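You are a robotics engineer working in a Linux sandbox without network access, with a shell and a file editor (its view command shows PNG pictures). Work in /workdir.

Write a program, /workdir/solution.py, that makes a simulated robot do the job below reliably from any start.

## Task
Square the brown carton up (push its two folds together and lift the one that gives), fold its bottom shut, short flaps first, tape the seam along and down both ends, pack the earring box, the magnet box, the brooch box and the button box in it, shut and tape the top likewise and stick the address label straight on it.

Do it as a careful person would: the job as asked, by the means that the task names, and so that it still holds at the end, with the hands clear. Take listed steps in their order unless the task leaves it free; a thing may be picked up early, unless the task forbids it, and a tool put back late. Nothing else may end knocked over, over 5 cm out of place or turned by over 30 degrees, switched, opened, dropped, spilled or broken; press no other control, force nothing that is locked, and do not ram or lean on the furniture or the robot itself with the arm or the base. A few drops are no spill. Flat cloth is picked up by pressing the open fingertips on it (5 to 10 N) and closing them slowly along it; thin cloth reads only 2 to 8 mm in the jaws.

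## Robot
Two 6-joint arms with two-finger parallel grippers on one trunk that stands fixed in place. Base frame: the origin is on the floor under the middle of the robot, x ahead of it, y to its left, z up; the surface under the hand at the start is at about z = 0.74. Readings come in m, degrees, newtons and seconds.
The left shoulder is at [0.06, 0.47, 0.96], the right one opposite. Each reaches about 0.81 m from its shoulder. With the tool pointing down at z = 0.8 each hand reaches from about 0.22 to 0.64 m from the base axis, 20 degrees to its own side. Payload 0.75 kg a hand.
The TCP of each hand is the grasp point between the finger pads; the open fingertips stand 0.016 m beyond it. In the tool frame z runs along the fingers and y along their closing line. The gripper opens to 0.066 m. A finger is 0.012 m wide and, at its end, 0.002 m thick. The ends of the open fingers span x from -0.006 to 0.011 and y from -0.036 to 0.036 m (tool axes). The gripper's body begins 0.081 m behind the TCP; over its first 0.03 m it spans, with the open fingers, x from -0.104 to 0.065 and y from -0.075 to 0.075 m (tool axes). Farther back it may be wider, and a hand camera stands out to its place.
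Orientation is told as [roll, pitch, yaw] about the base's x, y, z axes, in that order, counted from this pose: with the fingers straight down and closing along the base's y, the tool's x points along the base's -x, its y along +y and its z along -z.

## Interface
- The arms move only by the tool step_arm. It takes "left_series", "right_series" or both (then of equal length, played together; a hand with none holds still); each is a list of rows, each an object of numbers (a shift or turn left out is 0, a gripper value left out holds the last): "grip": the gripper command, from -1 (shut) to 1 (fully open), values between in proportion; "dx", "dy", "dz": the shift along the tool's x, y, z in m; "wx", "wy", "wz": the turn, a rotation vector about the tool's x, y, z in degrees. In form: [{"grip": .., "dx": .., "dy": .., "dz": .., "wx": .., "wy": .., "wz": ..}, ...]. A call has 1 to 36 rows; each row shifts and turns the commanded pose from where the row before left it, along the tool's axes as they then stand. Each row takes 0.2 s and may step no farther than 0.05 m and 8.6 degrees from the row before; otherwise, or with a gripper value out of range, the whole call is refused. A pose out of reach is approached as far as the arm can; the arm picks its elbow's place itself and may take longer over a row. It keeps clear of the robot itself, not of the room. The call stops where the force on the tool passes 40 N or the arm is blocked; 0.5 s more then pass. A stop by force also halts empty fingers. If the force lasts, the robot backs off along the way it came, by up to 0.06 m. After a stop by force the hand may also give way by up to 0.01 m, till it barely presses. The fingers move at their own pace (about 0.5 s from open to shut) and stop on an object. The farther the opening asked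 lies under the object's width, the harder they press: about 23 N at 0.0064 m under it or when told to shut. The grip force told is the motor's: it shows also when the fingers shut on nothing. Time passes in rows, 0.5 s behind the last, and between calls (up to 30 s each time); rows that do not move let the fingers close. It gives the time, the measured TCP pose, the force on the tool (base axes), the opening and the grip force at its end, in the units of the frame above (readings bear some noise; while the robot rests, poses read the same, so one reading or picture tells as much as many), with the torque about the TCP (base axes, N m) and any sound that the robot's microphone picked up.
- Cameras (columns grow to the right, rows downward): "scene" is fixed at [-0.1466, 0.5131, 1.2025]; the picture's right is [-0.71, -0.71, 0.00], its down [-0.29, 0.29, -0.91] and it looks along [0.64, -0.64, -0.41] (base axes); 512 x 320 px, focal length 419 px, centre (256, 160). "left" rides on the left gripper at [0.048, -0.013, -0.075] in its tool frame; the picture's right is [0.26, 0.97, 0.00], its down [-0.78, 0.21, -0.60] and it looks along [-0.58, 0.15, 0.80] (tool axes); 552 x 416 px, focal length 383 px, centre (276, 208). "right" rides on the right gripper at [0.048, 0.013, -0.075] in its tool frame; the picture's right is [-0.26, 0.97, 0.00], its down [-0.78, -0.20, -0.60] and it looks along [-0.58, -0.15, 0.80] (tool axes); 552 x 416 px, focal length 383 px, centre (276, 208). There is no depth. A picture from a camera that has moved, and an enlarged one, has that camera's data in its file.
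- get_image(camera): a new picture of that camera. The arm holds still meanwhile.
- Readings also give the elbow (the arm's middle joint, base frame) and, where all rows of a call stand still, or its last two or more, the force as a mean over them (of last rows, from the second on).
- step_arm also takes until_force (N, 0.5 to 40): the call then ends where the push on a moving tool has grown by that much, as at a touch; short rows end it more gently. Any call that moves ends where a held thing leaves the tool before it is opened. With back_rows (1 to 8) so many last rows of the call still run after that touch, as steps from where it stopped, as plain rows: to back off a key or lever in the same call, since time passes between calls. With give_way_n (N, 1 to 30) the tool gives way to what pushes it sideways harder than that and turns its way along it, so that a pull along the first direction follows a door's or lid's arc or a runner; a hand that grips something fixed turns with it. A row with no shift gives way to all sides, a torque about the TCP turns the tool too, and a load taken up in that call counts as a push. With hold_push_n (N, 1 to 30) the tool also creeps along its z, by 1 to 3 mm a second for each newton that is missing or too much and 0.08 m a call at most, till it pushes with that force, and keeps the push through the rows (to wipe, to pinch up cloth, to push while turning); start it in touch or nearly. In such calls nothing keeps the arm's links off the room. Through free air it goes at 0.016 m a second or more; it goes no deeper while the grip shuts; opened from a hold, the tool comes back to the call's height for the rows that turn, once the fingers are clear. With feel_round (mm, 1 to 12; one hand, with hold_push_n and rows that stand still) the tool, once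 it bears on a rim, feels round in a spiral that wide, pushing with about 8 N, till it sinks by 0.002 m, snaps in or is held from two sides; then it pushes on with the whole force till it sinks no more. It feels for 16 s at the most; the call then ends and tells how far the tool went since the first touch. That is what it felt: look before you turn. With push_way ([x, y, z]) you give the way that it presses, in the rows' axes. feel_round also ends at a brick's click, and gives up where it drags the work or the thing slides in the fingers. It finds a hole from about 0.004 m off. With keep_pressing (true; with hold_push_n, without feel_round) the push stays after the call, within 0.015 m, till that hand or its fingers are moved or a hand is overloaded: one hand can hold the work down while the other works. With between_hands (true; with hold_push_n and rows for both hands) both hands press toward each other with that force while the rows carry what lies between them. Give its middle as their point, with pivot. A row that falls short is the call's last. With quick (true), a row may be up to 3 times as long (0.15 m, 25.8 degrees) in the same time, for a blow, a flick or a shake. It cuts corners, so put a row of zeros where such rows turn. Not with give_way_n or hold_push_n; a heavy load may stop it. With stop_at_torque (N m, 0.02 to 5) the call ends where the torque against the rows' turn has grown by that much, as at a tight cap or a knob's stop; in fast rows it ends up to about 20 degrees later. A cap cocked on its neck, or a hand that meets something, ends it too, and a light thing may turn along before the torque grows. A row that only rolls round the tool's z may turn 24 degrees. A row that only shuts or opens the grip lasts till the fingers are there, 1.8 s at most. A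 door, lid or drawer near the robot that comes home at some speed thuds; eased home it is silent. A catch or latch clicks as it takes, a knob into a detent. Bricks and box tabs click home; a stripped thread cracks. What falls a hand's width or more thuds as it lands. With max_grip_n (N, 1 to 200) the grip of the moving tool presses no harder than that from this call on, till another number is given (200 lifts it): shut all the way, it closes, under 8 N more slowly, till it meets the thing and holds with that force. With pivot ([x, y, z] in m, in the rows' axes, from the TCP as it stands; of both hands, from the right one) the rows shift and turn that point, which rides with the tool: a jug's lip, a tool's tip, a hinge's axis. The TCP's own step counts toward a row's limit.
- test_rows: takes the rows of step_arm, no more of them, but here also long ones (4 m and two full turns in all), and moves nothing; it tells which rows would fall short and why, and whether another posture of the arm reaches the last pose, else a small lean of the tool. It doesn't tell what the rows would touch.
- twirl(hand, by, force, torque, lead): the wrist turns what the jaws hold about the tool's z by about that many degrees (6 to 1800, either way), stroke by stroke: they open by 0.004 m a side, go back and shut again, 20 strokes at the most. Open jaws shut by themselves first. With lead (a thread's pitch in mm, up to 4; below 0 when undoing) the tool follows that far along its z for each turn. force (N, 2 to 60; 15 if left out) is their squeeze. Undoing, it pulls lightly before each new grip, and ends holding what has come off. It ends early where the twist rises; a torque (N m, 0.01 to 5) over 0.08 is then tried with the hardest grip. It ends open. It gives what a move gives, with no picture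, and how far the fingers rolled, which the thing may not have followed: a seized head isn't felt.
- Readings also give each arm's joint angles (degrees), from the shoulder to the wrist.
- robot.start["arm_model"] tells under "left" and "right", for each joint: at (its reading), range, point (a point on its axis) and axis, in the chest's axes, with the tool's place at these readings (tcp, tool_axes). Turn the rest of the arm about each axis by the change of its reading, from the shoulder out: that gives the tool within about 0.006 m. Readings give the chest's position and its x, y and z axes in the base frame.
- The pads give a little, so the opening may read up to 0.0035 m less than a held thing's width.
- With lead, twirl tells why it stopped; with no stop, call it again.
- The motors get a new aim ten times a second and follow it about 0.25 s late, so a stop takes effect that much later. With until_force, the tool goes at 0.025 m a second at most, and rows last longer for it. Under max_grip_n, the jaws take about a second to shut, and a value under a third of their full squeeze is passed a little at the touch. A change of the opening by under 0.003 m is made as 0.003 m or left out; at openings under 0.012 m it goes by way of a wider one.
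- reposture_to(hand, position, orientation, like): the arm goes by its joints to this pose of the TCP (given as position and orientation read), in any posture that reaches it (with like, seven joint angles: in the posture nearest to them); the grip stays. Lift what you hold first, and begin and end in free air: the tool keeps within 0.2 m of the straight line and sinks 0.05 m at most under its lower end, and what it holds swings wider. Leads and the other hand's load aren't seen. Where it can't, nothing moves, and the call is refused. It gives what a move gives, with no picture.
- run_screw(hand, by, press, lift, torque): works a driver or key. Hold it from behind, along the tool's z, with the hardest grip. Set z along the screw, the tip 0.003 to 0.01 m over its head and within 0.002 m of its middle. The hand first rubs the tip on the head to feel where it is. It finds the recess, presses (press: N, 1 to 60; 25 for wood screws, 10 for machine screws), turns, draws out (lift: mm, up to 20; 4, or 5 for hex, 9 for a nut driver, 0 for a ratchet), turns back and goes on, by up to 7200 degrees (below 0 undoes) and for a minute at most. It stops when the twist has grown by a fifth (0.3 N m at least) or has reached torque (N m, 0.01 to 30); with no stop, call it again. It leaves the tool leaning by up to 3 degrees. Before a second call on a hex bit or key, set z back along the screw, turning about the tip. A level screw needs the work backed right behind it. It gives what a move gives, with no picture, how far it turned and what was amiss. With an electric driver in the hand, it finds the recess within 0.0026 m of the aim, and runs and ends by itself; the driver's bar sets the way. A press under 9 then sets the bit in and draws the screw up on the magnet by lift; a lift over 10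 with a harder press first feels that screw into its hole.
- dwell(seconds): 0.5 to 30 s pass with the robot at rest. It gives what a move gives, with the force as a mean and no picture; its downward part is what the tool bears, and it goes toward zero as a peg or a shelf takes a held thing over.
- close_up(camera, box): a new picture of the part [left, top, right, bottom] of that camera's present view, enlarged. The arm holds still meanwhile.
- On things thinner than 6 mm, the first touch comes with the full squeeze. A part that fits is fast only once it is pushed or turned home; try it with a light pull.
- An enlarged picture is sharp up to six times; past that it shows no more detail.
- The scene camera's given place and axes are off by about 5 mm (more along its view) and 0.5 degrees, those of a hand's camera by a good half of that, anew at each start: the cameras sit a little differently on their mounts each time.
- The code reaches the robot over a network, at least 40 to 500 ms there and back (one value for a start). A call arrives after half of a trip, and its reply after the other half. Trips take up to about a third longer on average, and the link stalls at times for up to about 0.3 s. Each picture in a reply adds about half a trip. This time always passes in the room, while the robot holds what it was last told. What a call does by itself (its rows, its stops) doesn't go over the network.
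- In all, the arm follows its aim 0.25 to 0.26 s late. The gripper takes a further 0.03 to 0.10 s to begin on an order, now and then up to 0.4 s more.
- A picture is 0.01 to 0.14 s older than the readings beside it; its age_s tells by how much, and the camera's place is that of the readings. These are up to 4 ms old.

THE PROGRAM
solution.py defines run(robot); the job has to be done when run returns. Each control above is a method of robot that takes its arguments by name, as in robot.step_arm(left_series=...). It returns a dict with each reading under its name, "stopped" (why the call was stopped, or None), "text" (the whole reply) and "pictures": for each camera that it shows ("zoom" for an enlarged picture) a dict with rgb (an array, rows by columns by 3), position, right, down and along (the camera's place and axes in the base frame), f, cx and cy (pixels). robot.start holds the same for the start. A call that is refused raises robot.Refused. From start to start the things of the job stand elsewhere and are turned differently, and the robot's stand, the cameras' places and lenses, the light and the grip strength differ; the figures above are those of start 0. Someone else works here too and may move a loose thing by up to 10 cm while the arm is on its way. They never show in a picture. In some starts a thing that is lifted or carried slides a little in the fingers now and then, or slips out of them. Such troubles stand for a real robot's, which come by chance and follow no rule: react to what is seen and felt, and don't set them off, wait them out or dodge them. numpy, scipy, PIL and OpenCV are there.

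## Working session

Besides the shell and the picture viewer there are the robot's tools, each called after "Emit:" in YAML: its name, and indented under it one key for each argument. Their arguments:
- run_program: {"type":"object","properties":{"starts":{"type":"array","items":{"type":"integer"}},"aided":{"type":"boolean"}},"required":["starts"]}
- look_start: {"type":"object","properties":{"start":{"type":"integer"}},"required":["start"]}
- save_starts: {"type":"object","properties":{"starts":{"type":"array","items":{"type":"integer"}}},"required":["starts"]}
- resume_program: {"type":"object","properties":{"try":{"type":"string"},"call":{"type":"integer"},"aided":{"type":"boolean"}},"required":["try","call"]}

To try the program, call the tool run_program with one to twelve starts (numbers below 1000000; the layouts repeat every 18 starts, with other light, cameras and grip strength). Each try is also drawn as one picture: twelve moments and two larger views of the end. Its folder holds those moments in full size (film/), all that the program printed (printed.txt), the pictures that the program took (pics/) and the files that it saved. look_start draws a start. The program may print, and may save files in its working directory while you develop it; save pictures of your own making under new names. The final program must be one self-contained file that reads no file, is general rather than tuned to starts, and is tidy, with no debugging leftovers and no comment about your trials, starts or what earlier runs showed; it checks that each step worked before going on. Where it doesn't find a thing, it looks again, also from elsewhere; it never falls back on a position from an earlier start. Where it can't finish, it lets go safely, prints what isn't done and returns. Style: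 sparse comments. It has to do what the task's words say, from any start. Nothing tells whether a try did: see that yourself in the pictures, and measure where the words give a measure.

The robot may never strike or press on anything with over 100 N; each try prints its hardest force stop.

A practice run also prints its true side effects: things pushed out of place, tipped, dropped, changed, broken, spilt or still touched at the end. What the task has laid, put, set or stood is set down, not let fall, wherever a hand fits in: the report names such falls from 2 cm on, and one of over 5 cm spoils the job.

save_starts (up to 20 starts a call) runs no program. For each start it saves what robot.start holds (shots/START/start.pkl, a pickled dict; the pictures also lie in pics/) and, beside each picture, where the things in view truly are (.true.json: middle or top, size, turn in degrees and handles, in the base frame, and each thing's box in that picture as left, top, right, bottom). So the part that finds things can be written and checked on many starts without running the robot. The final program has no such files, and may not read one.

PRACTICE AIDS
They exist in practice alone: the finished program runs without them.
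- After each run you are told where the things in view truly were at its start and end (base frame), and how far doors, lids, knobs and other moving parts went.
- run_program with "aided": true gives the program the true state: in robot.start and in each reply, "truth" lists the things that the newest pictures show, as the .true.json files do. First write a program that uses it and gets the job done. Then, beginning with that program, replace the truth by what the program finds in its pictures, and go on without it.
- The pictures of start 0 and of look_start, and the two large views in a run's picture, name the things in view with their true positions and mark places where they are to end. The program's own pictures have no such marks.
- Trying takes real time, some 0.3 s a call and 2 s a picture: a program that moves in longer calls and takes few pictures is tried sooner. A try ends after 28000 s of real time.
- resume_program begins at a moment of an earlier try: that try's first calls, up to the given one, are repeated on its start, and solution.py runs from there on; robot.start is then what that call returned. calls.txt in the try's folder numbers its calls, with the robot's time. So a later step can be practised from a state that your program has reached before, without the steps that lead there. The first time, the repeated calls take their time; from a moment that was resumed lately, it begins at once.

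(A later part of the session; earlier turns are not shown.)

```bash
cd /workdir && for s in 56 68 69 70 72; do echo "#### $s"; grep -E "TROUBLE|UNDONE|^== " runs/090_start$s/log.txt | cut -c1-130 | tr '\n' '|' | cut -c1-1700; echo; done; cat src/45_tape.py
```

```text
#### 56
== see 0 0.0 14:46|== clear 38 75.0 14:50|== stand 94 217.3 15:00|== shut 192 444.8 15:14|== seal 225 521.5 15:19|TROUBLE 362 seal Trouble('the tape does not cover the seam')|== seal 377 909.7 15:45|TROUBLE 500 seal Trouble('the tape does not cover the seam')|== seal 515 1281.4 16:10|TROUBLE 635 seal Trouble('the tape does not cover the seam')|== seal 647 1637.0 16:34|TROUBLE 772 seal Trouble('the tape does not cover the seam')|== seal 784 1993.6 16:55|TROUBLE 909 seal Trouble('the tape does not cover the seam')|UNDONE ['tape the bottom', 'turn the carton over', 'pack the boxes', 'fold the top shut', 'tape the top', 'stick the label on'] 92|

#### 68
== see 0 0.0 14:46|== clear 38 60.8 14:50|TROUBLE 46 clear Trouble('a move stopped short: stopped in row 4 (left hand): the held thing left the tool; the commanded pose is |== clear 52 81.6 14:51|== stand 115 189.8 14:58|== shut 232 391.0 15:11|== seal 266 462.5 15:16|== turn 394 712.8 15:36|== fill 446 820.4 15:42|== shut2 618 1129.2 15:59|== seal2 669 1224.9 16:05|== label 796 1479.0 16:24|UNDONE [] 859 1599.2 16:34 cpu 122|

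#### 69
== see 0 0.0 14:47|== clear 38 60.4 14:51|TROUBLE 70 clear TypeError("'NoneType' object is not subscriptable")|== clear 80 151.5 14:57|== stand 80 151.5 14:57|== shut 149 283.4 15:05|== seal 181 353.2 15:10|TROUBLE 306 seal Trouble('the tape does not cover the seam')|== seal 317 663.4 15:32|== turn 425 908.4 15:49|== fill 473 1000.0 15:54|TROUBLE 545 fill Trouble('no way to pack the magnet box')|== fill 563 1169.0 16:04|TROUBLE 594 fill Trouble('no way to pack the magnet box')|== fill 610 1264.3 16:10|TROUBLE 641 fill Trouble('no way to pack the magnet box')|== fill 658 1355.7 16:16|== shut2 770 1586.7 16:29|== seal2 819 1679.1 16:35|== label 943 1945.8 16:53|UNDONE [] 1000 2059.5 17:01 cpu 192|

#### 70
== see 0 0.0 14:47|== clear 38 57.3 14:50|== stand 83 137.8 14:56|== shut 160 282.8 15:05|== seal 193 347.2 15:09|== turn 317 605.5 15:29|== fill 366 702.2 15:35|TROUBLE 440 fill Trouble('no way to pack the magnet box')|== fill 456 874.6 15:45|TROUBLE 482 fill Trouble('no way to pack the magnet box')|TROUBLE 493 put_by Trouble('a move stopped short: stopped in row 17 (left hand): the held thing left the tool; the commanded pose |== fill 493 968.5 15:52|TROUBLE 494 fill Trouble('no way to move the carton')|== fill 516 1017.9 15:54|TROUBLE 517 fill Trouble('no way to move the carton')|== fill 523 1035.4 15:55|TROUBLE 524 fill Trouble('no way to move the carton')|UNDONE ['pack the boxes', 'fold the top shut', 'tape the top', 'stick the label on'] 530 1055.7 15:56 cpu 128|

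#### 72
== see 0 0.0 14:47|== clear 38 67.7 14:51|== stand 96 201.4 15:00|== shut 159 332.0 15:08|== seal 215 462.8 15:16|== turn 361 770.2 15:39|== fill 417 878.2 15:45|== shut2 598 1242.6 16:06|== seal2 651 1343.8 16:12|== label 767 1582.6 16:31|UNDONE [] 836 1718.6 16:41 cpu 141|


    # ------------------------------------------------------------ tape

    def press(self, hand, pose, force, at, most=0.018):
        """Pushes at a point with that force, wherever the surface proves to be; gives its distance beyond the point."""
        arm, way, beyond = self.arms[hand], unit(force), 0.0
        for attempt in range(3):
            self.move(**{hand: arm.bearing(pose + beyond * way, force, at)}, step=0.008, rest=1)
            found = (arm.now @ pose.inv @ at - at) @ way
            if abs(min(found, most) - beyond) < 0.002:
                break
            beyond = np.clip(found, -0.012, most)
        return beyond

    def lift_off(self, *hands, height=0.04):
        self.move(**{hand: self.arms[hand].now + height * Z for hand in hands}, step=0.015, rest=1)

    def take_gun(self):
        arm = self.right

        def way(askew, tilt):
            pose = self.things['gun'].pose @ Pose((-0.05, -0.017, -0.005), spin(2, askew) @ spin(1, -tilt) @ spin(2, 180) @ DOWN)
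            return {'right': [pose + 0.07 * Z, pose]}

        options = [(abs(askew) / 40 + (48 - tilt) / 40, askew, tilt) for askew in range(-12, 13, 3) for tilt in (48, 42)]
        for attempt in range(5):
            if self.things['gun'].pose.R[2, 2] < 0.98 or not self.choose(way, options, 0.055, ['table'], {'gun': None}, enough=0):
                self.right_gun()
                continue
            above, on = way(*self.reach('gun', way, options, 'pick the tape gun up', 0.055, ['table'], lambda: {'gun': None}))['right']
            self.move(right=on, step=0.01, rest=1)
            if abs(self.grip('right', 0, rest=4, max_grip_n=200) - 0.022) < 0.005:
                self.hold('right', 'gun', self.things['gun'].at(arm.now @ GUN_GRIP.inv))
                arm.weight, arm.centre_of_mass = 4.5, GUN_GRIP.inv @ vec(0.03, 0, 0)
                self.move(right=on + 0.1 * Z, step=0.008, rest=2)
                if self.holds('right'):
                    return
            self.let_go('right', 0.055)
            self.lift_off('right', height=0.07)
            self.observe('gun')
        raise Trouble('the tape gun cannot be picked up')

    def right_gun(self):
        """Lifts the gun by the end of its handle till it hangs, and lays it down in its place, right side up."""
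        arm, end, length = self.right, vec(-0.115, -0.018, 0), 0.268
        hand = arm.hand(0.055)

        @cache
        def grasp(gun, roll, sway, tilt, turned):
            on = gun.pose @ Pose(end, spin(0, sway - roll) @ spin(1, tilt) @ spin(2, turned) @ DOWN)
            on += Z * max(TABLE + 0.003 - (on @ (CUBE * (0.009, 0.029, 0.016)))[:, 2].min(), 0)
            if abs(on.R[2, 1]) < 0.6 and on.R[2, 2] < -0.45 and (Solid(gun.blocks()).distance(on @ hand[:17, :3]) - hand[:17, 3]).min() > 0.005:
                return on

        @cache
        def laying(place, on_edge, turned):
            """Round the head, which stands on the table; a gun held by its flat sides comes down on edge and is tipped over."""
            head = place @ (end + length * X - 0.029 * Z)
            arc = [Pose(head + place.R @ spin(1, 90 - 90 * share) @ X * (0.006 - 0.03 * share - length) + Z * (0.034 + 0.011 * on_edge) * share,
                        place.R @ spin(1, 25 * share - 40) @ spin(2, turned) @ DOWN) for share in np.linspace(0, 1, 7)]
            return arc + [arc[-1].about(head, place.R[:, 0] * 40 * on_edge)] if self.room_for(Gun(place), name='gun') > 0.005 else None

        def way(roll, sway, tilt, turned, pull, high, place):
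            on, arc = grasp(self.things['gun'], roll, sway, tilt, turned), laying(place, roll % 180 > 0, turned + 180 * (roll > 0))
            if on and arc:
                out, yaw = unit((on.p - arm.shoulder) * (1, 1, 0)), heading(on.R[:, 1]) - 90 - turned
                up = Pose(on.p - pull * out, spin(2, yaw) @ spin(1, -30 * out @ spin(2, yaw)[:, 0]) @ spin(2, turned) @ DOWN)
                hanging = [pose + Z * (TABLE + length + high - pose.p[2]) for pose in (up, arc[2], arc[0])]
                if self.room_for(*(Thing(Pose(p), [((-0.04, -0.04, -length), (0.04, 0.04, 0))])
                                   for a, b in zip(hanging, hanging[1:]) for p in np.linspace(a.p, b.p, 4)), name='gun') > 0:
                    return {'right': [on + 0.08 * Z, on, on + 0.03 * Z, *hanging, *arc, arc[-1] + 0.08 * Z]}

        places = {askew: self.gun_home @ Pose(0 * Z, spin(2, askew)) for askew in (0, 20, -20, 60, -50)}
        options = [(abs(sway) / 120 + abs(tilt) / 400 + pull / 2 + high / 2 + abs(askew) / 150, roll, sway, tilt, turned, pull, high, places[askew])
                   for roll, sway, tilt, turned, pull, high, askew in
                   product((0, 90, 180, -90), (0, 15, -15, 28, -28), (0, 25, -25, 50, -50), (0, 180), (0, 0.1, 0.18), (0.04, 0.14), places)]
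        touch = ['table', 'leaflet'] if self.failures else ['table']
        poses = way(*self.reach('gun', way, options, 'take the fallen gun', 0.055, touch, lambda: {'gun': None}, enough=0.5))['right']
        self.move(right=poses[1], step=0.01, rest=1)
        self.grip('right', 0, rest=4, max_grip_n=200)
        arm.weight, arm.centre_of_mass = 4.5, 0 * Z
        for pose in poses[2:-1]:
            if self.holds('right'):
                self.things['gun'] = self.things['gun'].at(flat(*pose.p[:2], 0) @ Pose(-0.5 * end)).on(TABLE)
                with suppress(Trouble):
                    self.move(right=pose, step=0.012, twist=4)
        self.let_go('right', 0.055)
        self.lift_off('right', height=0.08)
        self.find_gun()

    def return_gun(self):
        with suppress(Trouble):
            self.sight_gun()

        def way(dx, dy, askew):
            place = flat(*self.gun_home.p[:2] + (dx, dy), heading(self.gun_home.R[:, 0]) + askew, self.gun_home.p[2])
            hanging = place @ self.right.load[1].pose.inv
            if self.room_for(Thing(place, GUN), name='gun') > 0.005:
                return {'right': [hanging + 0.08 * Z, hanging + 0.02 * Z, hanging.about(hanging.p, place.R[:, 1] * 9)]}

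        options = [(abs(a) / 60 + np.hypot(dx, dy) * 15, dx, dy, a)
                   for dx, dy, a in product((0, -0.02, 0.02), (0, -0.02, 0.02), range(-15, 16, 5))]
        poses = way(*self.enter(way, options, 'put the tape gun back', touch=['table']))['right']
        self.settle('right')
        self.move(right=poses[1:], step=0.006, rest=2)
        self.let_go('right', 0.055)
        self.things['gun'].pose = flat(*self.things['gun'].pose.p[:2], self.things['gun'].yaw, self.gun_home.p[2])
        self.lift_off('right', height=0.08)
        self.observe('gun')

    def stow_gun(self):
        for attempt in range(3):
            if not self.right.load:
                if self.is_home(self.things['gun'].pose):
                    return
                self.take_gun()
            self.return_gun()
        raise Trouble('the tape gun does not come to lie where it was')

    def gun_way(self, *legs):
        """The right tool's poses, when the gun stands pitched over the seam with its roller at these places of the lid's frame."""
        return [self.carton.lid @ with_point(spin(1, pitch) @ spin(0, 90), ROLLER, vec(u, *(v or [0]), z)) @ self.right.load[1].pose.inv
                for leg in legs for u, z, pitch, *v in leg]

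    def sight_gun(self):
        """Measures how the gun has come to lie in the fingers, holding it upright over the carton."""
        options = [(abs(pitch - 80) / 100 + z, u, z, pitch) for u, z, pitch in product((0.13, 0.05), (0.09, 0.12), (80, 60))]
        self.enter(lambda *stop: {'right': self.gun_way([stop])}, options, 'hold the gun up')
        self.observe('gun')

    def roll(self, leg, force, give=0.0, most=0.0):
        """Rolls with a force in the lid's frame; the gun gives in the fingers by give, or up to most where no tape is heard to run."""
        lid, poses, rips = self.carton.lid, self.gun_way(leg), self.rips
        points, force = [lid @ vec(u, 0, z) for u, z, _ in leg], lid.R @ force
        give += max(self.press('right', poses[0] + give * unit(force), force, points[0], 0.006 if most else 0.003), -0.002)
        for pose, at in zip(poses, points):
            for give in np.arange(give, max(give, most) + 0.001, 0.003):
                self.move(right=self.right.bearing(pose + give * unit(force), force, at), step=0.008, twist=4)
                if self.rips > rips:
                    break
            rips = self.rips
            self.check_gun(at)

    def check_gun(self, roller):
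        if norm(self.known('gun').pose @ ROLLER - roller) > 0.035 or not 0.018 < self.right.gap < 0.026:
            raise Trouble('the tape gun is caught or lost')

    def steady(self, way, options, gap, force, gun_poses):
        """The left hand bears down on the carton, clear of the gun; way gives its axes, its point and the place for that."""
        def poses(*choices):
            R, point, at = way(*choices)
            on = self.carton.lid @ with_point(R, point, at)
            return {'left': [on + Z * (0.035 if at[1] else 0.08), on]}

        beside = self.right.track([self.right.goal] + gun_poses, self.right.q)[::2]
        choices = self.enter(poses, options, 'hold the carton', gap, ['carton'], {'carton': self.carton.folded(0, 90)}, beside)
        self.settle('left')
        self.steadied = True
        self.press('left', poses(*choices)['left'][1], -force * Z, self.carton.lid @ way(*choices)[2])
        self.things['carton'] = self.carton.folded(0, 90)

    def hold_seam(self, gun_poses):
        options = [(abs(u + 0.06) * 10 + abs(lean - 42) / 50, u, lean) for u in (-0.06, -0.07) for lean in (42, 35, 50)]
        self.steady(lambda u, lean: (spin(1, -lean) @ DOWN, TIP + 0.006 * X, u * X), options, 0.066, 16, gun_poses)

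    def hold_edge(self, gun_poses):
        """A fingertip would dig into the board, so the back of a finger lies on the upper edge."""
        def way(u, azimuth, lean, side):
            R = spin(2, azimuth) @ spin(1, -lean) @ DOWN @ spin(2, 90 * side)
            return R, vec(0.003, -0.015 * side, -0.016), vec(u, Carton.SIDE - 0.003, 0)

        options = [(abs(u) * 3 + (lean - 72) / 50 + (azimuth + 90) / 200, u, azimuth, lean, side)
                   for u, azimuth, lean, side in product((-0.02, 0, 0.03), (-45, -55, -65, -75), (72, 77), (1, -1))]
        self.steady(way, options, 0.0, 18, gun_poses)

    def release(self):
        if self.steadied:
            self.steadied = False
            self.lift_off('left')

    def tear_off(self, poses):
        for pose in poses:
            self.move(right=pose, step=0.008, twist=4)
            if 'snap' in self.reading['text']:
                break
        self.unrolling = False
        self.release()
        self.lift_off('right')

    def tape(self):
        """Up the far end, along the seam and down the near end; the roller goes round the edges in the air."""
        end, top = Carton.END + ROLLER_RADIUS, ROLLER_RADIUS
        start = [(end + 0.02, -0.042, 85)]
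        up = [(end, z, 85) for z in (-0.042, -0.022, -0.003)]
        over = [(end, 0.026, 85), (0.086, 0.024, 82)]
        first = [(u, top, 81) for u in (0.086, 0.07, 0.05, 0.03)]
        second = [(0.03 - 0.03 * k, top, 81 - 9 * k) for k in range(5)]
        last = [(-0.09, top, 45), (-0.102, top, 39)]

        def near_end(low, pitch):
            """A steep gun bears on the wall with its sole, so it gets steeper only where the hand runs out of room."""
            return ([(0.005 - end, top + 0.003, 35), (-end - 0.009, 0.01, 32), (-end - 0.006, -0.01, low)],
                    [(-end, z, max(low, pitch - 300 * (z + 0.076))) for z in (-0.012, -0.03, -0.045, -0.06, -0.076)],
                    [(-0.133 - 0.005 * k, 0.011 * k - 0.07, min(pitch + 3 + 3 * k, 60), -0.009 * k) for k in range(11)])

        self.sight_gun()
        options = [((pitch - 28) / 15 + abs(low - 28 + 4 * min(self.failures, 1)) / 20, low, pitch) for low, pitch in product((28, 24), (28, 31, 34, 37))]
        around, down, away = near_end(*self.reach(
            'carton', lambda *pitches: {'right': self.gun_way(start, up, over, first, second, *near_end(*pitches))},
            options, 'tape the seam', None, ['table'], lambda: {'carton': self.carton.folded(0, 90)}))
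        self.hold_seam(self.gun_way(up, over, first))
        self.unrolling = True
        self.roll(up, -6 * X, 0.007, 0.018)
        self.move(right=self.gun_way(over), step=0.008)
        self.roll(first, -11 * Z)
        self.release()
        self.withdraw('left')
        self.roll(second, -10 * Z, 0.002)
        self.hold_edge(self.gun_way(last, around, down, away))
        self.roll(last, -7 * Z, 0.002)
        self.move(right=self.gun_way(around), step=0.005)
        self.roll(down, 6 * X, 0.008)
        self.tear_off(self.gun_way(away))

    def tape_on(self, face, steps):
        """Whether tape, which is redder than the board, lies across the middle line of a face at all these steps along it."""
        grid = face @ np.array([[(step, v, 0) for v in (-0.01, 0.01, -0.055, 0.055)] for step in steps])
        patch = Thing(face @ Pose((np.mean(steps), 0, 0.005)), [((-np.ptp(steps) / 2, -0.06, 0), (np.ptp(steps) / 2, 0.06, 0))])
        patch.face = face.R[:, 2]
        found, sightings, views, cameras = np.zeros(len(steps), bool), np.zeros(len(steps)), [], (*HANDS, 'scene')
        for attempt in range(7):
            for view in self.glance(patch, 0.03, cameras):
                pixels, tones = view.project(grid), chroma(view)
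                red = view.sample(tones[..., 0] - tones[..., 1], pixels)
                shown = view.shows(grid) & (view.tint('orange', pixels) > 0.2)
                board = np.where(shown[:, 2:], red[:, 2:], -9).max(1)
                clear = shown[:, :2].all(1) & (board > -9)
                found |= clear & (red[:, :2].min(1) - board > 0.13)
                sightings += clear
                views.append(view)
            if found.all() or sightings[~found].max() > 3 or attempt == 6:
                return found.all()
            cameras = self.look_at(patch, views)

    def is_taped(self):
        lid = self.carton.lid
        return self.tape_on(lid, np.linspace(-0.09, 0.09, 13)) and all(
            self.tape_on(lid @ Pose(end * Carton.END * X, spin(1, 90 * end)), end * vec(0.015, 0.027, 0.04)) for end in (-1, 1))

    def station(self):
        return [(abs(dx) * 15 + abs(dy) * 15, max(0.412, self.edge + 0.115) + dx, dy - 0.135, -42) for dx, dy in product((0, -0.015), (0, -0.015))]

    def seal(self):
        roll = self.carton.roll
        done = self.carton.upper[::2].min() > 65 and self.is_taped()
        if not done:
            self.bring(roll, self.station())
            self.take_gun()
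            self.tape()
        self.things['carton'] = self.carton.folded(0, 90).folded(1, 90)
        self.carton.taped |= {roll}
        try:
            self.withdraw('left')
            self.observe('carton')
            self.stow_gun()
            done = done or self.is_taped()
        finally:
            self.carton.taped -= {roll} if not done else set()
        if not done:
            raise Trouble('the tape does not cover the seam')
```

```bash
cd /workdir && grep -v "WHY" runs/090_start56/log.txt | sed -n '/== seal 225/,/== seal 377/p' | cut -c1-220
```

```text
== seal 225 521.5 15:19
#226 move the carton: [(0.412, -0.135, -42), (1, 32, 30, 180)] {l: (11, 18), r: (39, 43)} 0s
   unm #231-233 carton [429,-53,866] yaw -95 roll 0 [90,49,85,50,91,2,-1,0,2] d2 a0.85/139 s1.2 err [1,1,1] 0.2  0s
   obs #241-243 carton [413,-134,865] yaw -43 roll -0 [90,48,86,49,90,1,-1,0,1] d4 a0.82/150 s1.8 err [1,0,0] 0.0  1s
#244 pick the tape gun up: [0, 42] {r: (36, 25)} 0s
   unm #248-250 gun [450,-602,771] yaw 9 d2 a0.81/48 s1.1 err [0,-3,0] 0.3 0s
#254 hold the gun up: [0.13, 0.09, 80] {r: (32, 39)} 0s
   obs #257-263 gun [524,-238,1151] yaw -63 d8 a0.67/124 s1.1 err [2,-2,1] 2s
#264 tape the seam: [28, 28] {r: (24, 31)} 0s
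   unm #266-267 carton [415,-134,865] yaw -43 roll -0 [89,50,84,49,90,1,-1,0,1] d3 a0.90/112 s1.8 err [2,0,0] 0.0  0s
#270 hold the carton: [-0.06, 42] {l: (30, 17)} 0s
   TEXT 277 ['heard: rip']
      [121.   0. -42.] [106.   0. -41.] 32 0.0226 [17.   3.8 -0.7]
   TEXT 279 ['heard: rip']
      [121.   0. -22.] [105.  -1. -24.] 32 0.0228 [  3.6  -1.2 -11. ]
   TEXT 281 ['heard: rip']
      [121.   0.  -3.] [104.  -0.  -4.] 35 0.0228 [16.4  3.7 -1.7]
   TEXT 283 ['heard: rip']
      [86. -0. 12.] [88.  1. 14.] 21 0.0218 [-5.7 -3.5  2.1]
   TEXT 286 ['heard: rip']
      [70. -0. 12.] [74. -3. 15.] 21 0.0218 [11.6  6.3  9.8]
   TEXT 287 ['heard: rip']
      [50. -0. 12.] [55. -3. 15.] 21 0.0218 [11.1  7.6 11. ]
   TEXT 288 ['heard: rip']
      [30. -0. 12.] [36. -2. 15.] 20 0.0218 [10.4  6.9  9.7]
   TEXT 290 ['heard: rip']
      [30. -0. 12.] [32. -4. 15.] 20 0.0218 [4.6 4.3 5.3]
   TEXT 294 ['heard: rip']
      [ 0.  0. 12.] [ 7.  2. 14.] 20 0.0218 [ 2.3  0.4 10.4]
   TEXT 295 ['heard: rip']
      [-30.   0.  12.] [-24.   0.  13.] 20 0.0219 [ -3.1 -12.5   0.4]
   TEXT 296 ['heard: rip']
      [-60.  -0.  12.] [-58.  -0.  11.] 21 0.022 [ -1.6 -13.4  -2.3]
   TEXT 297 ['heard: rip']
      [-90.  -0.  12.] [-91.  -0.   9.] 22 0.022 [  1.3 -14.9  -2.2]
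#297 hold the carton: [-0.02, -65, 72, 1] {l: (8, 14)} 0s
      [-90.  -0.  12.] [-94.   1.  10.] 17 0.022 [ 1.2 15.8  0.5]
   TEXT 305 ['heard: rip']
      [-102.   -0.   12.] [-103.    1.    9.] 18 0.022 [  1.6 -16.9  -2.1]
   TEXT 307 ['heard: rip']
      [-121.    0.  -12.] [-112.    1.   -8.] 21 0.0229 [-5.1 16.9 -5.6]
      [-121.    0.  -30.] [-112.    0.  -26.] 21 0.023 [-3.5  5.1  0.9]
      [-121.    0.  -45.] [-111.    1.  -40.] 21 0.0231 [-4.4  7.1  1.3]
      [-121.    0.  -60.] [-111.    1.  -56.] 21 0.0231 [-3.9  4.3  1.2]
      [-121.    0.  -76.] [-111.    2.  -72.] 21 0.0231 [-4.5  5.6  0.5]
   TEXT 320 ['heard: snap']
   obs #325-330 carton [414,-133,866] yaw -43 roll 0 [89,90,90,90,90,1,-1,0,1] d2 a0.89/201 s1.4 err [2,0,1] 0.1  1s
#330 hold the gun up: [0.13, 0.09, 80] {r: (37, 61)} 0s
   obs #332-337 gun [525,-231,1153] yaw 8 d26 a0.60/169 s1.7 err [2,3,0] 3s
#337 put the tape gun back: [0, 0, 0] {r: (37, 14)} 0s
   obs #346-348 gun [448,-595,770] yaw 15 d25 a0.76/91 s1.1 err [0,-2,0] -0.1 0s
   tape_on #348-354 True
   tape_on #354-362 False
TROUBLE 362 seal Trouble('the tape does not cover the seam')
      at seal
MARK trouble1_56 call 362 090_start56
   obs #366-377 carton [413,-134,865] yaw -43 roll 1 [90,90,75,88,90,0,-1,0,1] d20 a0.86/550 s0.7 err [1,0,1] 0.2 [0,0,-16,-3,0,-1,-1,0,0] 12s
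== seal 377 909.7 15:45
```

```bash
cd /workdir && cat dev/t.py | head -220
```

```text
"""truth helpers"""
from h import *
WALLS = ['brown carton', 'right wall', 'back wall', 'left wall']; SIDES = ['front', 'right', 'back', 'left']
def true_carton(T, guess, n=None):
    T = {k: t for k, t in T.items() if n is None or t['n'] >= n}
    c = guess.at(guess.pose); pts = []
    for k in range(4):
        if WALLS[k] in T:
            pts.append((3 * k, T[WALLS[k]]['centre']))
            if k: c.angles[0] = 180 - T[WALLS[k]]['now'] if k == 2 else T[WALLS[k]]['now']
        for e, end in enumerate(('bottom', 'top')):
            t = T.get(f'{SIDES[k]} {end} flap')
            if t: pts.append((3 * k + 1 + e, t['centre'])); c.angles[1 + k + 4 * e] = t['now']
    if len(pts) < 3: return None
    L = c.at(Pose(0 * Z)).blocks(); A = np.array([L[i].pose.p for i, _ in pts]); B = np.array([p for _, p in pts])
    def res(x): return np.r_[((Pose(x[:3], turn(x[3:]) @ guess.pose.R) @ A) - B).ravel(), x[3:] * 1e-6]
    r = least_squares(res, np.r_[guess.pose.p, 0, 0, 0], x_scale=[0.01] * 3 + [3] * 3); x = r.x
    c.pose = Pose(x[:3], turn(x[3:]) @ guess.pose.R); c.miss = np.abs(r.fun).max()
    return c
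def true_thing(g, name, n=None):
    T = g.truth
    if name == 'carton': return true_carton(T, g.things.get('carton') or Carton(Pose((0.4, -0.1, 0.8), spin(2, -90) @ spin(0, 90))), n)
    t = T.get({'gun': 'red tape gun', 'feeder': 'address label', 'leaflet': 'carton leaflet'}.get(name, name))
    if not t or (n is not None and t['n'] < n): return None
    P = tpose(t)
    if name in BOXES: return Box(name, P @ Pose(-Z * BOXES[name][2] / 2, spin(2, 90 * (name[:2] == 'br'))))
    if name == 'gun': return Gun(P)
    if name == 'feeder': return Feeder(flat(*(P @ vec(0, 0.026, 0))[:2], t['yaw']))
    if name == 'leaflet': return leaflet(flat(*(P @ vec(0, -0.099, 0))[:2], t['yaw'] + 90))
def world(g, flat_carton=True):
    g.things = fixtures(g)
    for name in [*BOXES, 'gun', 'feeder', 'leaflet'] + ['carton'] * flat_carton:
        t = true_thing(g, name)
        if t: g.things[name] = t
        elif name == 'leaflet': g.things[name] = leaflet(flat(0.618 + 0.05 * (g.truth['address label']['centre'][0] > 0.61), -0.2, 0))
        else: print('no truth for', name)
    foot = g.things['leaflet'].pose
    if not hasattr(g, 'gun_home'): g.gun_home = g.things['gun'].pose
    g.edge = 0.255 + 0.05 * (g.truth['address label']['centre'][0] > 0.61)
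    g.depth = float(np.clip((foot @ vec(0, -0.13 - foot.p[1], 0))[0] - 0.19, 0.385, 0.44))
def describe(c):
    if isinstance(c, Carton): return f'{ints(c.middle.p * 1000)} yaw {c.yaw:.0f} roll {heading(c.pose.R[2, [2, 1]]):.0f} {ints(c.angles)}'
    return f'{ints(c.pose.p * 1000)} yaw {c.yaw:.0f}'
def find_gauge(g):
    A = []
    for name in ['carton', *BOXES]:
        T = true_thing(g, name)
        if T is None or name not in g.things: continue
        for loc in ([(0, 0, 0.013)] if name in BOXES else [(-0.1, -0.075, 0.1), (0.25, -0.075, 0.1), (-0.1, -0.075, -0.1), (0.25, -0.075, -0.1)]):
            A.append((T.pose @ vec(*loc), g.things[name].pose @ vec(*loc)))
    if len(A) < 5: return
    A = np.array(A); R = Rotation.align_vectors(A[:, 1] - A[:, 1].mean(0), A[:, 0] - A[:, 0].mean(0))[0].as_matrix()
    g.gauge = Pose(A[:, 1].mean(0) - R @ A[:, 0].mean(0), R)
def ints(v): return str(np.round(v).astype(int).tolist()).replace(', ', ',')
def versus(g, name, n):
    if not hasattr(g, 'gauge') or not g.truth: return ''
    try: T = true_thing(g, name, n)
    except Exception as e: return repr(e)
    if T is None: return 'no truth'
    mine = g.known(name); T = T.at(g.gauge @ T.pose)
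    if g.holder(name):
        t = g.truth['red tape gun' if name == 'gun' else name]
        return 'err ' + ints((mine.pose @ (Z * (BOXES[name][2] / 2 if name in BOXES else 0)) - g.gauge @ vec(*t['centre'])) * 1000)
    s = 'err ' + ints((mine.middle.p - T.middle.p) * 1000) + f' {wrap(mine.yaw - T.yaw, 90):.1f}'
    if name == 'carton': s += ' ' + ints(mine.angles - T.angles) * bool(np.abs(mine.angles - T.angles).max() > 5)
    elif name in BOXES and g.truth[name]['tilt'] > 2: s += f" TILT {g.truth[name]['tilt']}"
    return s
_fit = Fit.__init__; _best = Seer.best_fit; LAST = {}
def fit_(f, *a, **k): _fit(f, *a, **k); LAST['fit'] = f
Fit.__init__ = fit_
def best_(g, *a, **k): LAST['fit'] = f = _best(g, *a, **k); return f
Seer.best_fit = best_
def logged(f):
    def w(g, name, *a, **k):
        if DRY: return True
        n = g.n + 1; old = g.known(name); t0 = time.process_time()
        try: r = f(g, name, *a, **k)
        finally:
            F = LAST['fit']; new = g.known(name); d = np.abs(new.corner_points() - old.corner_points()).max() * 1000
            print(f"   {f.__name__[:3]} #{n}-{g.n} {name} {describe(new)} d{d:.0f} a{F.agreement:.2f}/{len(F.hits)} s{F.doubt[:3].max() * 1000:.1f}", versus(g, name, n), f'{time.process_time() - t0:.0f}s')
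        if r is False: print('   MOVED?')
        return r
    return w
Seer.observe = logged(Seer.observe); Seer.unmoved = logged(Seer.unmoved)
def tag_of(): return os.path.basename(os.getcwd()).split('start')[-1] if INRUN else 'dry'
if DRY:
    _grip = Rig.grip
    def grip(g, hand, gap, **k):
        _grip(g, hand, gap, **k); a = g.arms[hand]
        if gap == 0:
            for name, t in g.things.items():
                if name in BOXES and norm(t.pose.p - a.now.p) < 0.04: gap = t.size[1]
                if name == 'gun' and norm(t.pose.p - a.now.p) < 0.08: gap = 0.0218
        a.gap = gap; return gap
    Rig.grip = grip
    def press(g, hand, pose, force, at, most=0): g.move(**{hand: pose}); return 0.0
    Job.press = press
    Seer.glance = lambda *a, **k: []
    Job.is_taped = lambda g: g.carton.roll in g.carton.taped

NAMES = 'see clear stand shut seal turn fill shut2 seal2 label'.split()
_stock = Seer.take_stock
def stock(g, v): _stock(g, v); find_gauge(g)
Seer.take_stock = stock
_steps = Job.steps
def marked(g):
    def wrap_(name, f):
        def step(): print('==', name, g.n, g.reading['clock'], time.strftime('%H:%M')); f(); mark(g, f'{name}_{tag_of()}')
        step.__name__ = name
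        return step
    return [(n, wrap_(k, f)) for k, (n, f) in zip(NAMES, _steps(g))][NAMES.index(getattr(g, 'first', 'see')):]
class Late(BaseException): pass
def whole(g, first='see', hours=3.0):
    g.first = first; Job.steps = marked; t0 = time.time(); call = Rig.call
    def timed(s, *a, **k):
        if time.time() - t0 > hours * 3600: raise Late
        return call(s, *a, **k)
    Rig.call = timed
    try: print('UNDONE', g.work(), g.n, g.reading['clock'], time.strftime('%H:%M'), 'cpu', round(time.process_time()))
    except Late: print('LATE', g.n, g.reading['clock'], 'cpu', round(time.process_time()))
    finally: Rig.call = call
def succeeds(g, action, *a, **k):
    try: action(*a, **k); return True
    except Exception as e:
        print('TROUBLE', g.n, action.__name__, repr(e)); import traceback
        print('      at', ' > '.join(f.name for f in traceback.extract_tb(e.__traceback__) if f.filename == 'm.py'))
        if not isinstance(e, Trouble): print(traceback.format_exc()[-900:])
        g.troubles = getattr(g, 'troubles', 0) + 1
        if g.troubles < 4 and not DRY: mark(g, f'trouble{g.troubles}_{tag_of()}')
        return False
Job.succeeds = succeeds
def told(f):
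    def w(g, *a, **k): r = f(g, *a, **k); print(f'   {f.__name__}{short(a)} -> {r} #{g.n}'); return r
    return w
if DRY: Seer.review = lambda g: None; Seer.contains = lambda g, n: g.carton.lid.apart(g.things[n].pose)[0] < 0.12; Seer.check_grip = lambda g, n: None
else:
    Seer.contains = told(Seer.contains); Seer.follow = told(Seer.follow); Seer.check_grip = logged(Seer.check_grip)
def steps(g, first, last=None):
    S = list(zip(NAMES, [f for _, f in g.steps()])); names = NAMES
    for name, f in S[names.index(first):names.index(last or names[-1]) + 1]:
        print('==', name, g.n); f(); mark(g, f'{name}_{tag_of()}')
def spy(g, *names):
    for name in names:
        def wrap_(f, name=name):
            def w(s, *a, **k):
                r = f(s, *a, **k)
                if not DRY:
                    n = s.n + 1; zoom_at(s, s.carton.lid.p, 0.15); c = true_thing(s, 'carton', n); t = s.truth.get('red tape gun'); e = ''
                    if s.holder('gun') and t['n'] >= n: e = 'gun true-model ' + ints(s.carton.lid.R.T @ (s.gauge @ vec(*t['centre']) - s.known('gun').pose.p) * 1000) + ' roller ' + ints(s.carton.lid.inv @ (s.known('gun').pose @ ROLLER) * 1000)
                    print(f'   {name} -> {r} #{s.n}', c and describe(c.at(s.gauge @ c.pose)), 'F', ints(s.left.force), ints(s.right.force), 'gap', s.right.gap, e)
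                return r
            return w
        setattr(Job, name, wrap_(getattr(Job, name)))
def gun_state(g, tag=''):
    if DRY: return
    n = g.n + 1; g.look('right'); t = g.truth['red tape gun']; T = g.right.now; M = T @ GUN_GRIP.inv
    c, h = M.inv @ vec(*t['centre']), M.inv @ vec(*t['handles'][0]); d = c - h
    print(f"   gun {tag} #{g.n} {'OLD' if t['n'] < n else ''} centre in model {np.round(c * 1000)} droop {np.degrees(np.arctan2(-d[2], d[0])):.1f} inplane {np.degrees(np.arctan2(d[1], d[0])) - 10.2:.1f} gap {g.right.gap} t {g.reading['clock']}")
def landmarks(g, run):
    V = list(views(run).values())[:23]
    for v in V: v.pose = g.scene.pose if v.name == 'scene' else g.arms[v.name].true_camera(v.told, v.read_q)
    F = [features(v) for v in V]; P, S = link_features(V, F, 0.005); D = []; W = []
    for i, p, u, w in S:
        f = F[int(i)]; k = np.abs(f[0] - (u, w)).sum(1).argmin()
        if norm(V[int(i)].project(P[int(p)]) - (u, w)) < 1.5: D.append(f[1][k]); W.append(P[int(p)])
    return np.array(W), np.array(D)
def locate(v, L):
    px, d = features(v); W, D = L
    cost = 2 - 2 * d @ D.T; cost[np.linalg.norm(px[:, None] - v.project(W)[None], axis=2) > 60] = 9
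    k = cost.argmin(1); ok = cost.min(1) < 0.25; A, B = W[k[ok]], px[ok]; p0 = v.pose
    K = np.array([[v.f, 0, v.centre[0]], [0, v.f, v.centre[1]], [0, 0, 1]])
    if ok.sum() < 8: return None
    good, r, t, inl = cv2.solvePnPRansac(A, B, K, None, reprojectionError=1.5, iterationsCount=3000)
    if not good: return None
    inl = inl[:, 0]; r, t = cv2.solvePnPRefineLM(A[inl], B[inl], K, None, r, t)
    return Pose(t[:, 0], cv2.Rodrigues(r)[0]).inv, len(inl)
_versus = versus
def versus(g, name, n):
    if name != 'label': return _versus(g, name, n)
    t = g.truth.get('address label'); mine = g.known(name); P = mine.corner_points()
    return f"err {ints(((P.min(0) + P.max(0)) / 2 - g.gauge @ vec(*t['centre'])) * 1000)} yaw {wrap(mine.yaw - t['yaw'] - heading(g.gauge.R[:, 0]), 90):.1f} droop {mine.angles[0]:.0f} true {t['tilt']} {t['foot_top_z']}" if t and t['n'] >= n and hasattr(g, 'gauge') else ''
_drag = Job.drag
def drag_(g, *m_): print('   DRAG', short([ints(np.r_[m_[0]] * 1000), *m_[1:]]), 'from', ints(g.carton.ground.p[:2] * 1000), round(g.carton.yaw, 1)); _drag(g, *m_); print('   NOW', ints(g.carton.ground.p[:2] * 1000), round(g.carton.yaw, 1))
drag_.__name__ = 'drag'; Job.drag = drag_
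def let_fall(g, rng):
    lid = flat(0.412, -0.135, -42, rng.choice([0.843, 0.915]))
    way = lambda: {'right': [lid @ with_point(spin(1, 80) @ spin(0, 90), ROLLER, vec(0.13, 0, 0.09)) @ g.right.load[1].pose.inv]}
    track = g.route(Room(g, 'right'), g.choose(way, [(0,)])[1]['right'][0], 0.024); cut = int(rng.integers(6, len(track)))
    g.play({'right': track[:cut]}, rest=1); print('DROP', cut, len(track), describe(g.known('gun')))
    g.grip('right', 0.04, rest=4); g.grip('right', 0.0, rest=2)
def gun_truth(g, tag):
    g.look('scene'); t = g.truth['red tape gun']; c, h = (g.gauge @ vec(*p) for p in (t['centre'], t['handles'][0]))
    print('   TRUE', tag, 'OLD' * (t['n'] < g.n), ints(c * 1000), 'yaw', t['yaw'], 'tilt', t['tilt'], 'handle', ints((h - c) * 1000), 'mine', describe(g.known('gun')), ints(g.known('gun').pose.R[:, 2] * 100), 'home', ints(g.gun_home.p * 1000))
    return c, t
_fg = Seer.find_gun
def find_gun(g):
    n = g.n; t0 = time.process_time()
    try: _fg(g)
    finally:
        F = LAST['fit']; print(f'   find_gun #{n}-{g.n} a{F.agreement:.2f}/{len(F.hits)} blur {F.blur * 1000:.1f} {time.process_time() - t0:.0f}s')
        if g.truth: gun_truth(g, 'found')
if not DRY: Seer.find_gun = find_gun
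_cg = Job.check_gun
def check_gun(g, at):
    L = g.carton.lid.inv
    print('     ', np.round(L @ at * 1000), np.round(L @ g.known('gun').pose @ ROLLER * 1000), round(1000 * norm(g.right.goal @ g.right.load[1].pose @ ROLLER - at)), g.right.gap, g.right.force); _cg(g, at)
Job.check_gun = check_gun
if not DRY: Job.tape_on = (lambda f: lambda g, *a: (lambda n, r: (print(f'   tape_on #{n}-{g.n} {r}'), r)[1])(g.n, f(g, *a)))(Job.tape_on)
```

```bash
cd /workdir && cat dev/v1.py; ls runs/090_start56/v | sed -n '1,400p' | tr '\n' ' ' | cut -c1-3000
```

```text
import sys; sys.path.insert(0,'/workdir/dev')
from t import *
def load(run,n):
    v=pickle.load(open(glob.glob(f'/workdir/runs/{run}/v/{n:03d}_*.pkl')[0],'rb')); v.free=v.free.astype(np.float32); return v
if __name__=='__main__':
    ims=[];lab=[]
    for a in sys.argv[3:]:
        s,ns=a.split(':')
        for n in ns.split(','): v=load(f'{sys.argv[1]}_start{s}',int(n)); ims.append(cv2.convertScaleAbs(v.rgb,alpha=1.2)); lab.append(f'{s}:{n} {v.name}')
    sheet(ims,int(sys.argv[2].split('x')[0]),float(sys.argv[2].split('x')[1]),labels=lab)
004_left.pkl 005_right.pkl 007_left.pkl 008_right.pkl 010_left.pkl 011_right.pkl 013_left.pkl 014_right.pkl 016_left.pkl 017_right.pkl 019_left.pkl 020_right.pkl 022_left.pkl 023_right.pkl 025_left.pkl 026_right.pkl 028_left.pkl 029_right.pkl 031_left.pkl 032_right.pkl 034_left.pkl 035_right.pkl 036_scene.pkl 038_scene.pkl 039_scene.pkl 041_left.pkl 042_scene.pkl 047_left.pkl 048_scene.pkl 054_left.pkl 055_scene.pkl 056_scene.pkl 058_left.pkl 059_scene.pkl 065_left.pkl 066_scene.pkl 071_left.pkl 072_scene.pkl 073_scene.pkl 075_left.pkl 076_scene.pkl 077_left.pkl 078_scene.pkl 080_left.pkl 081_scene.pkl 086_left.pkl 087_scene.pkl 093_left.pkl 094_scene.pkl 095_scene.pkl 097_right.pkl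 098_scene.pkl 106_right.pkl 107_scene.pkl 109_right.pkl 110_scene.pkl 111_scene.pkl 115_left.pkl 116_right.pkl 117_scene.pkl 134_left.pkl 135_right.pkl 136_scene.pkl 137_scene.pkl 141_left.pkl 142_right.pkl 143_scene.pkl 153_right.pkl 154_scene.pkl 155_scene.pkl 158_right.pkl 159_scene.pkl 167_right.pkl 168_scene.pkl 170_right.pkl 171_scene.pkl 172_scene.pkl 178_left.pkl 179_right.pkl 180_scene.pkl 187_left.pkl 188_right.pkl 189_scene.pkl 191_right.pkl 192_scene.pkl 193_scene.pkl 198_left.pkl 199_right.pkl 200_scene.pkl 208_left.pkl 209_right.pkl 210_scene.pkl 211_scene.pkl 214_left.pkl 215_right.pkl 216_scene.pkl 223_left.pkl 224_right.pkl 225_scene.pkl 226_scene.pkl 231_left.pkl 232_right.pkl 233_scene.pkl 241_left.pkl 242_right.pkl 243_scene.pkl 244_scene.pkl 248_left.pkl 249_right.pkl 250_scene.pkl 257_left.pkl 258_right.pkl 259_scene.pkl 261_left.pkl 263_left.pkl 264_scene.pkl 266_left.pkl 267_scene.pkl 325_scene.pkl 329_left.pkl 330_scene.pkl 332_right.pkl 333_scene.pkl 335_left.pkl 337_left.pkl 346_left.pkl 347_right.pkl 348_scene.pkl 349_left.pkl 352_right.pkl 354_left.pkl 355_scene.pkl 357_left.pkl 360_left.pkl 362_left.pkl 366_right.pkl 367_scene.pkl 369_right.pkl 370_scene.pkl 373_left.pkl 374_scene.pkl 376_left.pkl 377_scene.pkl 378_left.pkl 379_right.pkl 380_scene.pkl 382_left.pkl 385_left.pkl 387_left.pkl 388_scene.pkl 391_left.pkl 392_right.pkl 393_scene.pkl 400_right.pkl 401_scene.pkl 403_left.pkl 404_scene.pkl 408_scene.pkl 466_scene.pkl 470_left.pkl 471_scene.pkl 473_right.pkl 474_scene.pkl 476_left.pkl 478_left.pkl 486_left.pkl 487_right.pkl 488_scene.pkl 489_left.pkl 492_right.pkl 493_scene.pkl 495_left.pkl 498_left.pkl 500_left.pkl 504_right.pkl 505_scene.pkl 507_right.pkl 508_scene.pkl 511_left.pkl 512_scene.pkl 514_left.pkl 515_scene.pkl 516_left.pkl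 517_right.pkl 518_scene.pkl 520_left.pkl 523_left.pkl 525_left.pkl 526_scene.pkl 529_left.pkl 530_right.pkl 531_scene.pkl 539_right.pkl 540_scene.pkl 542_left.pkl 543_scene.pkl 547_scene.pkl 601_scene.pkl 605_left.pkl 606_scene.pkl 608_right.pkl 609_scene.pkl 611_left.pkl 613_left.pkl 621_left.pkl 622_right.pkl 623_scene.pkl 624_left.pkl 627_right.pkl 628_scene.pkl 630_left.pkl 633_left.pkl 635_left.pkl 639_right.pkl 640_scene.pkl 642_right.pkl 643_scene.pkl 646_left.pkl 647_scene.pkl 648_left.pkl 6
```

```bash
cd /workdir && grep -v "WHY" runs/090_start56/log.txt | sed -n '/== seal 377/,/== seal 647/p' | cut -c1-160 | grep -v "^   obs\|^   unm" | awk '{printf "%s;", $0} END {print ""}' | sed 's/  */ /g; s/TEXT \([0-9]*\) \[.heard: /\1:/g' | cut -c1-6000
```

```text
== seal 377 909.7 15:45; tape_on #377-379 True; tape_on #379-387 False;#388 pick the tape gun up: [0, 42] {r: (39, 25)} 0s;#397 hold the gun up: [0.13, 0.09, 80] {r: (32, 59)} 0s;#404 tape the seam: [24, 28] {r: (17, 24)} 0s;#409 hold the carton: [-0.06, 50] {l: (33, 26)} 0s; 413:rip']; [121. 0. -42.] [107. -0. -43.] 32 0.0226 [16.6 4. -1.2]; 417:rip']; [121. 0. -22.] [107. -3. -26.] 32 0.0227 [ 6.6 -0.1 -8.7]; 418:rip']; [121. 0. -3.] [106. -2. -6.] 32 0.0227 [ -1.2 -4.4 -11.8]; 420:rip']; [86. 0. 12.] [87. 3. 13.] 22 0.0219 [ 7.8 5.2 19.7]; [70. 0. 12.] [74. -2. 14.] 22 0.0219 [10.9 6.5 9.8]; [50. 0. 12.] [54. -3. 14.] 22 0.0219 [11.3 7. 11.3]; [30. 0. 12.] [33. -4. 14.] 21 0.0219 [10.3 7.6 10.3]; [30. 0. 12.] [29. -5. 14.] 19 0.0219 [5.4 3.8 7.4]; [ 0. 0. 12.] [ 4. -1. 12.] 19 0.0219 [-1.2 -4.3 5.6]; [-30. 0. 12.] [-25. -4. 9.] 19 0.0221 [ -2.9 -12.2 -1. ]; 432:snap']; [-60. 0. 12.] [-57. -5. 7.] 20 0.0222 [ -0.9 -14.1 -2.9]; [-90. 0. 12.] [-90. -5. 6.] 21 0.0222 [ 0.4 -13.4 -1.4];#433 hold the carton: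 [-0.02, -65, 72, 1] {l: (9, 14)} 0s; [-90. 0. 12.] [-92. -4. 7.] 19 0.0222 [ 1.3 16.3 3.8]; [-102. 0. 12.] [-101. -4. 5.] 20 0.0222 [ 1. -18.2 -2.9]; [-121. 0. -12.] [-108. -3. -12.] 22 0.0233 [-5.2 20.5 -7.2]; [-121. 0. -30.] [-107. -3. -27.] 22 0.0236 [-2.5 1.1 -0.2]; [-121. 0. -45.] [-106. -3. -42.] 22 0.0236 [-4. 5.5 0.2]; [-121. 0. -60.] [-106. -3. -57.] 22 0.0236 [-2.8 5.3 0.2]; [-121. 0. -76.] [-104. -4. -73.] 23 0.0236 [-3.2 23.5 -9.7];#471 hold the gun up: [0.13, 0.09, 80] {r: (34, 60)} 0s;#478 put the tape gun back: [0, 0, 0] {r: (37, 27)} 0s; tape_on #488-492 True; tape_on #492-500 False;TROUBLE 500 seal Trouble('the tape does not cover the seam'); at seal;MARK trouble2_56 call 500 090_start56;== seal 515 1281.4 16:10; tape_on #515-517 True; tape_on #517-525 False;#526 pick the tape gun up: [0, 42] {r: (37, 22)} 0s;#536 hold the gun up: [0.13, 0.09, 80] {r: (33, 59)} 0s;#543 tape the seam: [24, 28] {r: (18, 26)} 0s;#548 hold the carton: [-0.07, 42] {l: (32, 17)} 0s; 552:rip']; [121. 0. -42.] [112. -1. -42.] 27 0.0228 [17.9 4.1 1.1]; 554:rip']; [121. 0. -22.] [110. -3. -25.] 27 0.0229 [ 3.9 -3.4 -12.4]; 555:rip']; [121. 0. -3.] [110. -3. -4.] 27 0.0229 [ -2.8 -6.4 -12.8]; 557:rip']; [86. 0. 12.] [88. 3. 13.] 22 0.0219 [ 6.4 3.3 17.5]; 559:rip']; [70. 0. 12.] [74. -3. 14.] 22 0.0219 [11.8 6.4 10.3]; 560:rip']; [50. 0. 12.] [54. -3. 14.] 21 0.0219 [11.8 7.5 9.9]; 561:rip']; [30. -0. 12.] [34. -6. 14.] 21 0.0219 [11. 8.2 9.6]; [30. -0. 12.] [28. -7. 14.] 19 0.0219 [3.5 2.7 4.8]; 567:rip']; [ 0. 0. 12.] [ 7. -3. 13.] 19 0.0219 [-0.7 -3.4 6.9]; 568:rip, rip']; [-30. 0. 12.] [-24. -3. 10.] 19 0.0222 [ -3.8 -12.2 -1.7]; 569:rip']; [-60. 0. 12.] [-56. -4. 8.] 20 0.0224 [ -0.9 -14.1 -2. ]; 570:rip']; [-90. 0. 12.] [-88. -4. 6.] 21 0.0224 [ -0.1 -16.7 -2.8];#570 hold the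 carton: [-0.02, -65, 72, 1] {l: (9, 13)} 0s; [-90. 0. 12.] [-90. -1. 5.] 19 0.0224 [ 1. 16.8 5. ]; [-102. 0. 12.] [-100. -2. 5.] 19 0.0224 [ 1.3 -16.9 -3. ]; [-121. 0. -12.] [-111. -3. -11.] 19 0.0223 [-3.6 18.3 -7.5]; [-121. 0. -30.] [-110. -3. -28.] 19 0.0226 [-4.6 6.3 0.3]; [-121. 0. -45.] [-110. -2. -43.] 19 0.0226 [-3.3 6. 0.1]; [-121. 0. -60.] [-110. -2. -58.] 19 0.0226 [-3.9 5.5 -0.2]; 585:snap']; [-121. 0. -76.] [-109. -2. -74.] 20 0.0226 [-4.8 23.2 -7.8];#606 hold the gun up: [0.13, 0.09, 80] {r: (33, 60)} 0s;#613 put the tape gun back: [0, 0, 0] {r: (35, 25)} 0s; tape_on #623-627 True; tape_on #627-635 False;TROUBLE 635 seal Trouble('the tape does not cover the seam'); at seal;MARK trouble3_56 call 635 090_start56;== seal 647 1637.0 16:34;
```

```bash
cd /workdir && python3 dev/v1.py 090 3x0.9 56:355,357,360,362,495,498,630,633,635
```

```text
(no output)
```

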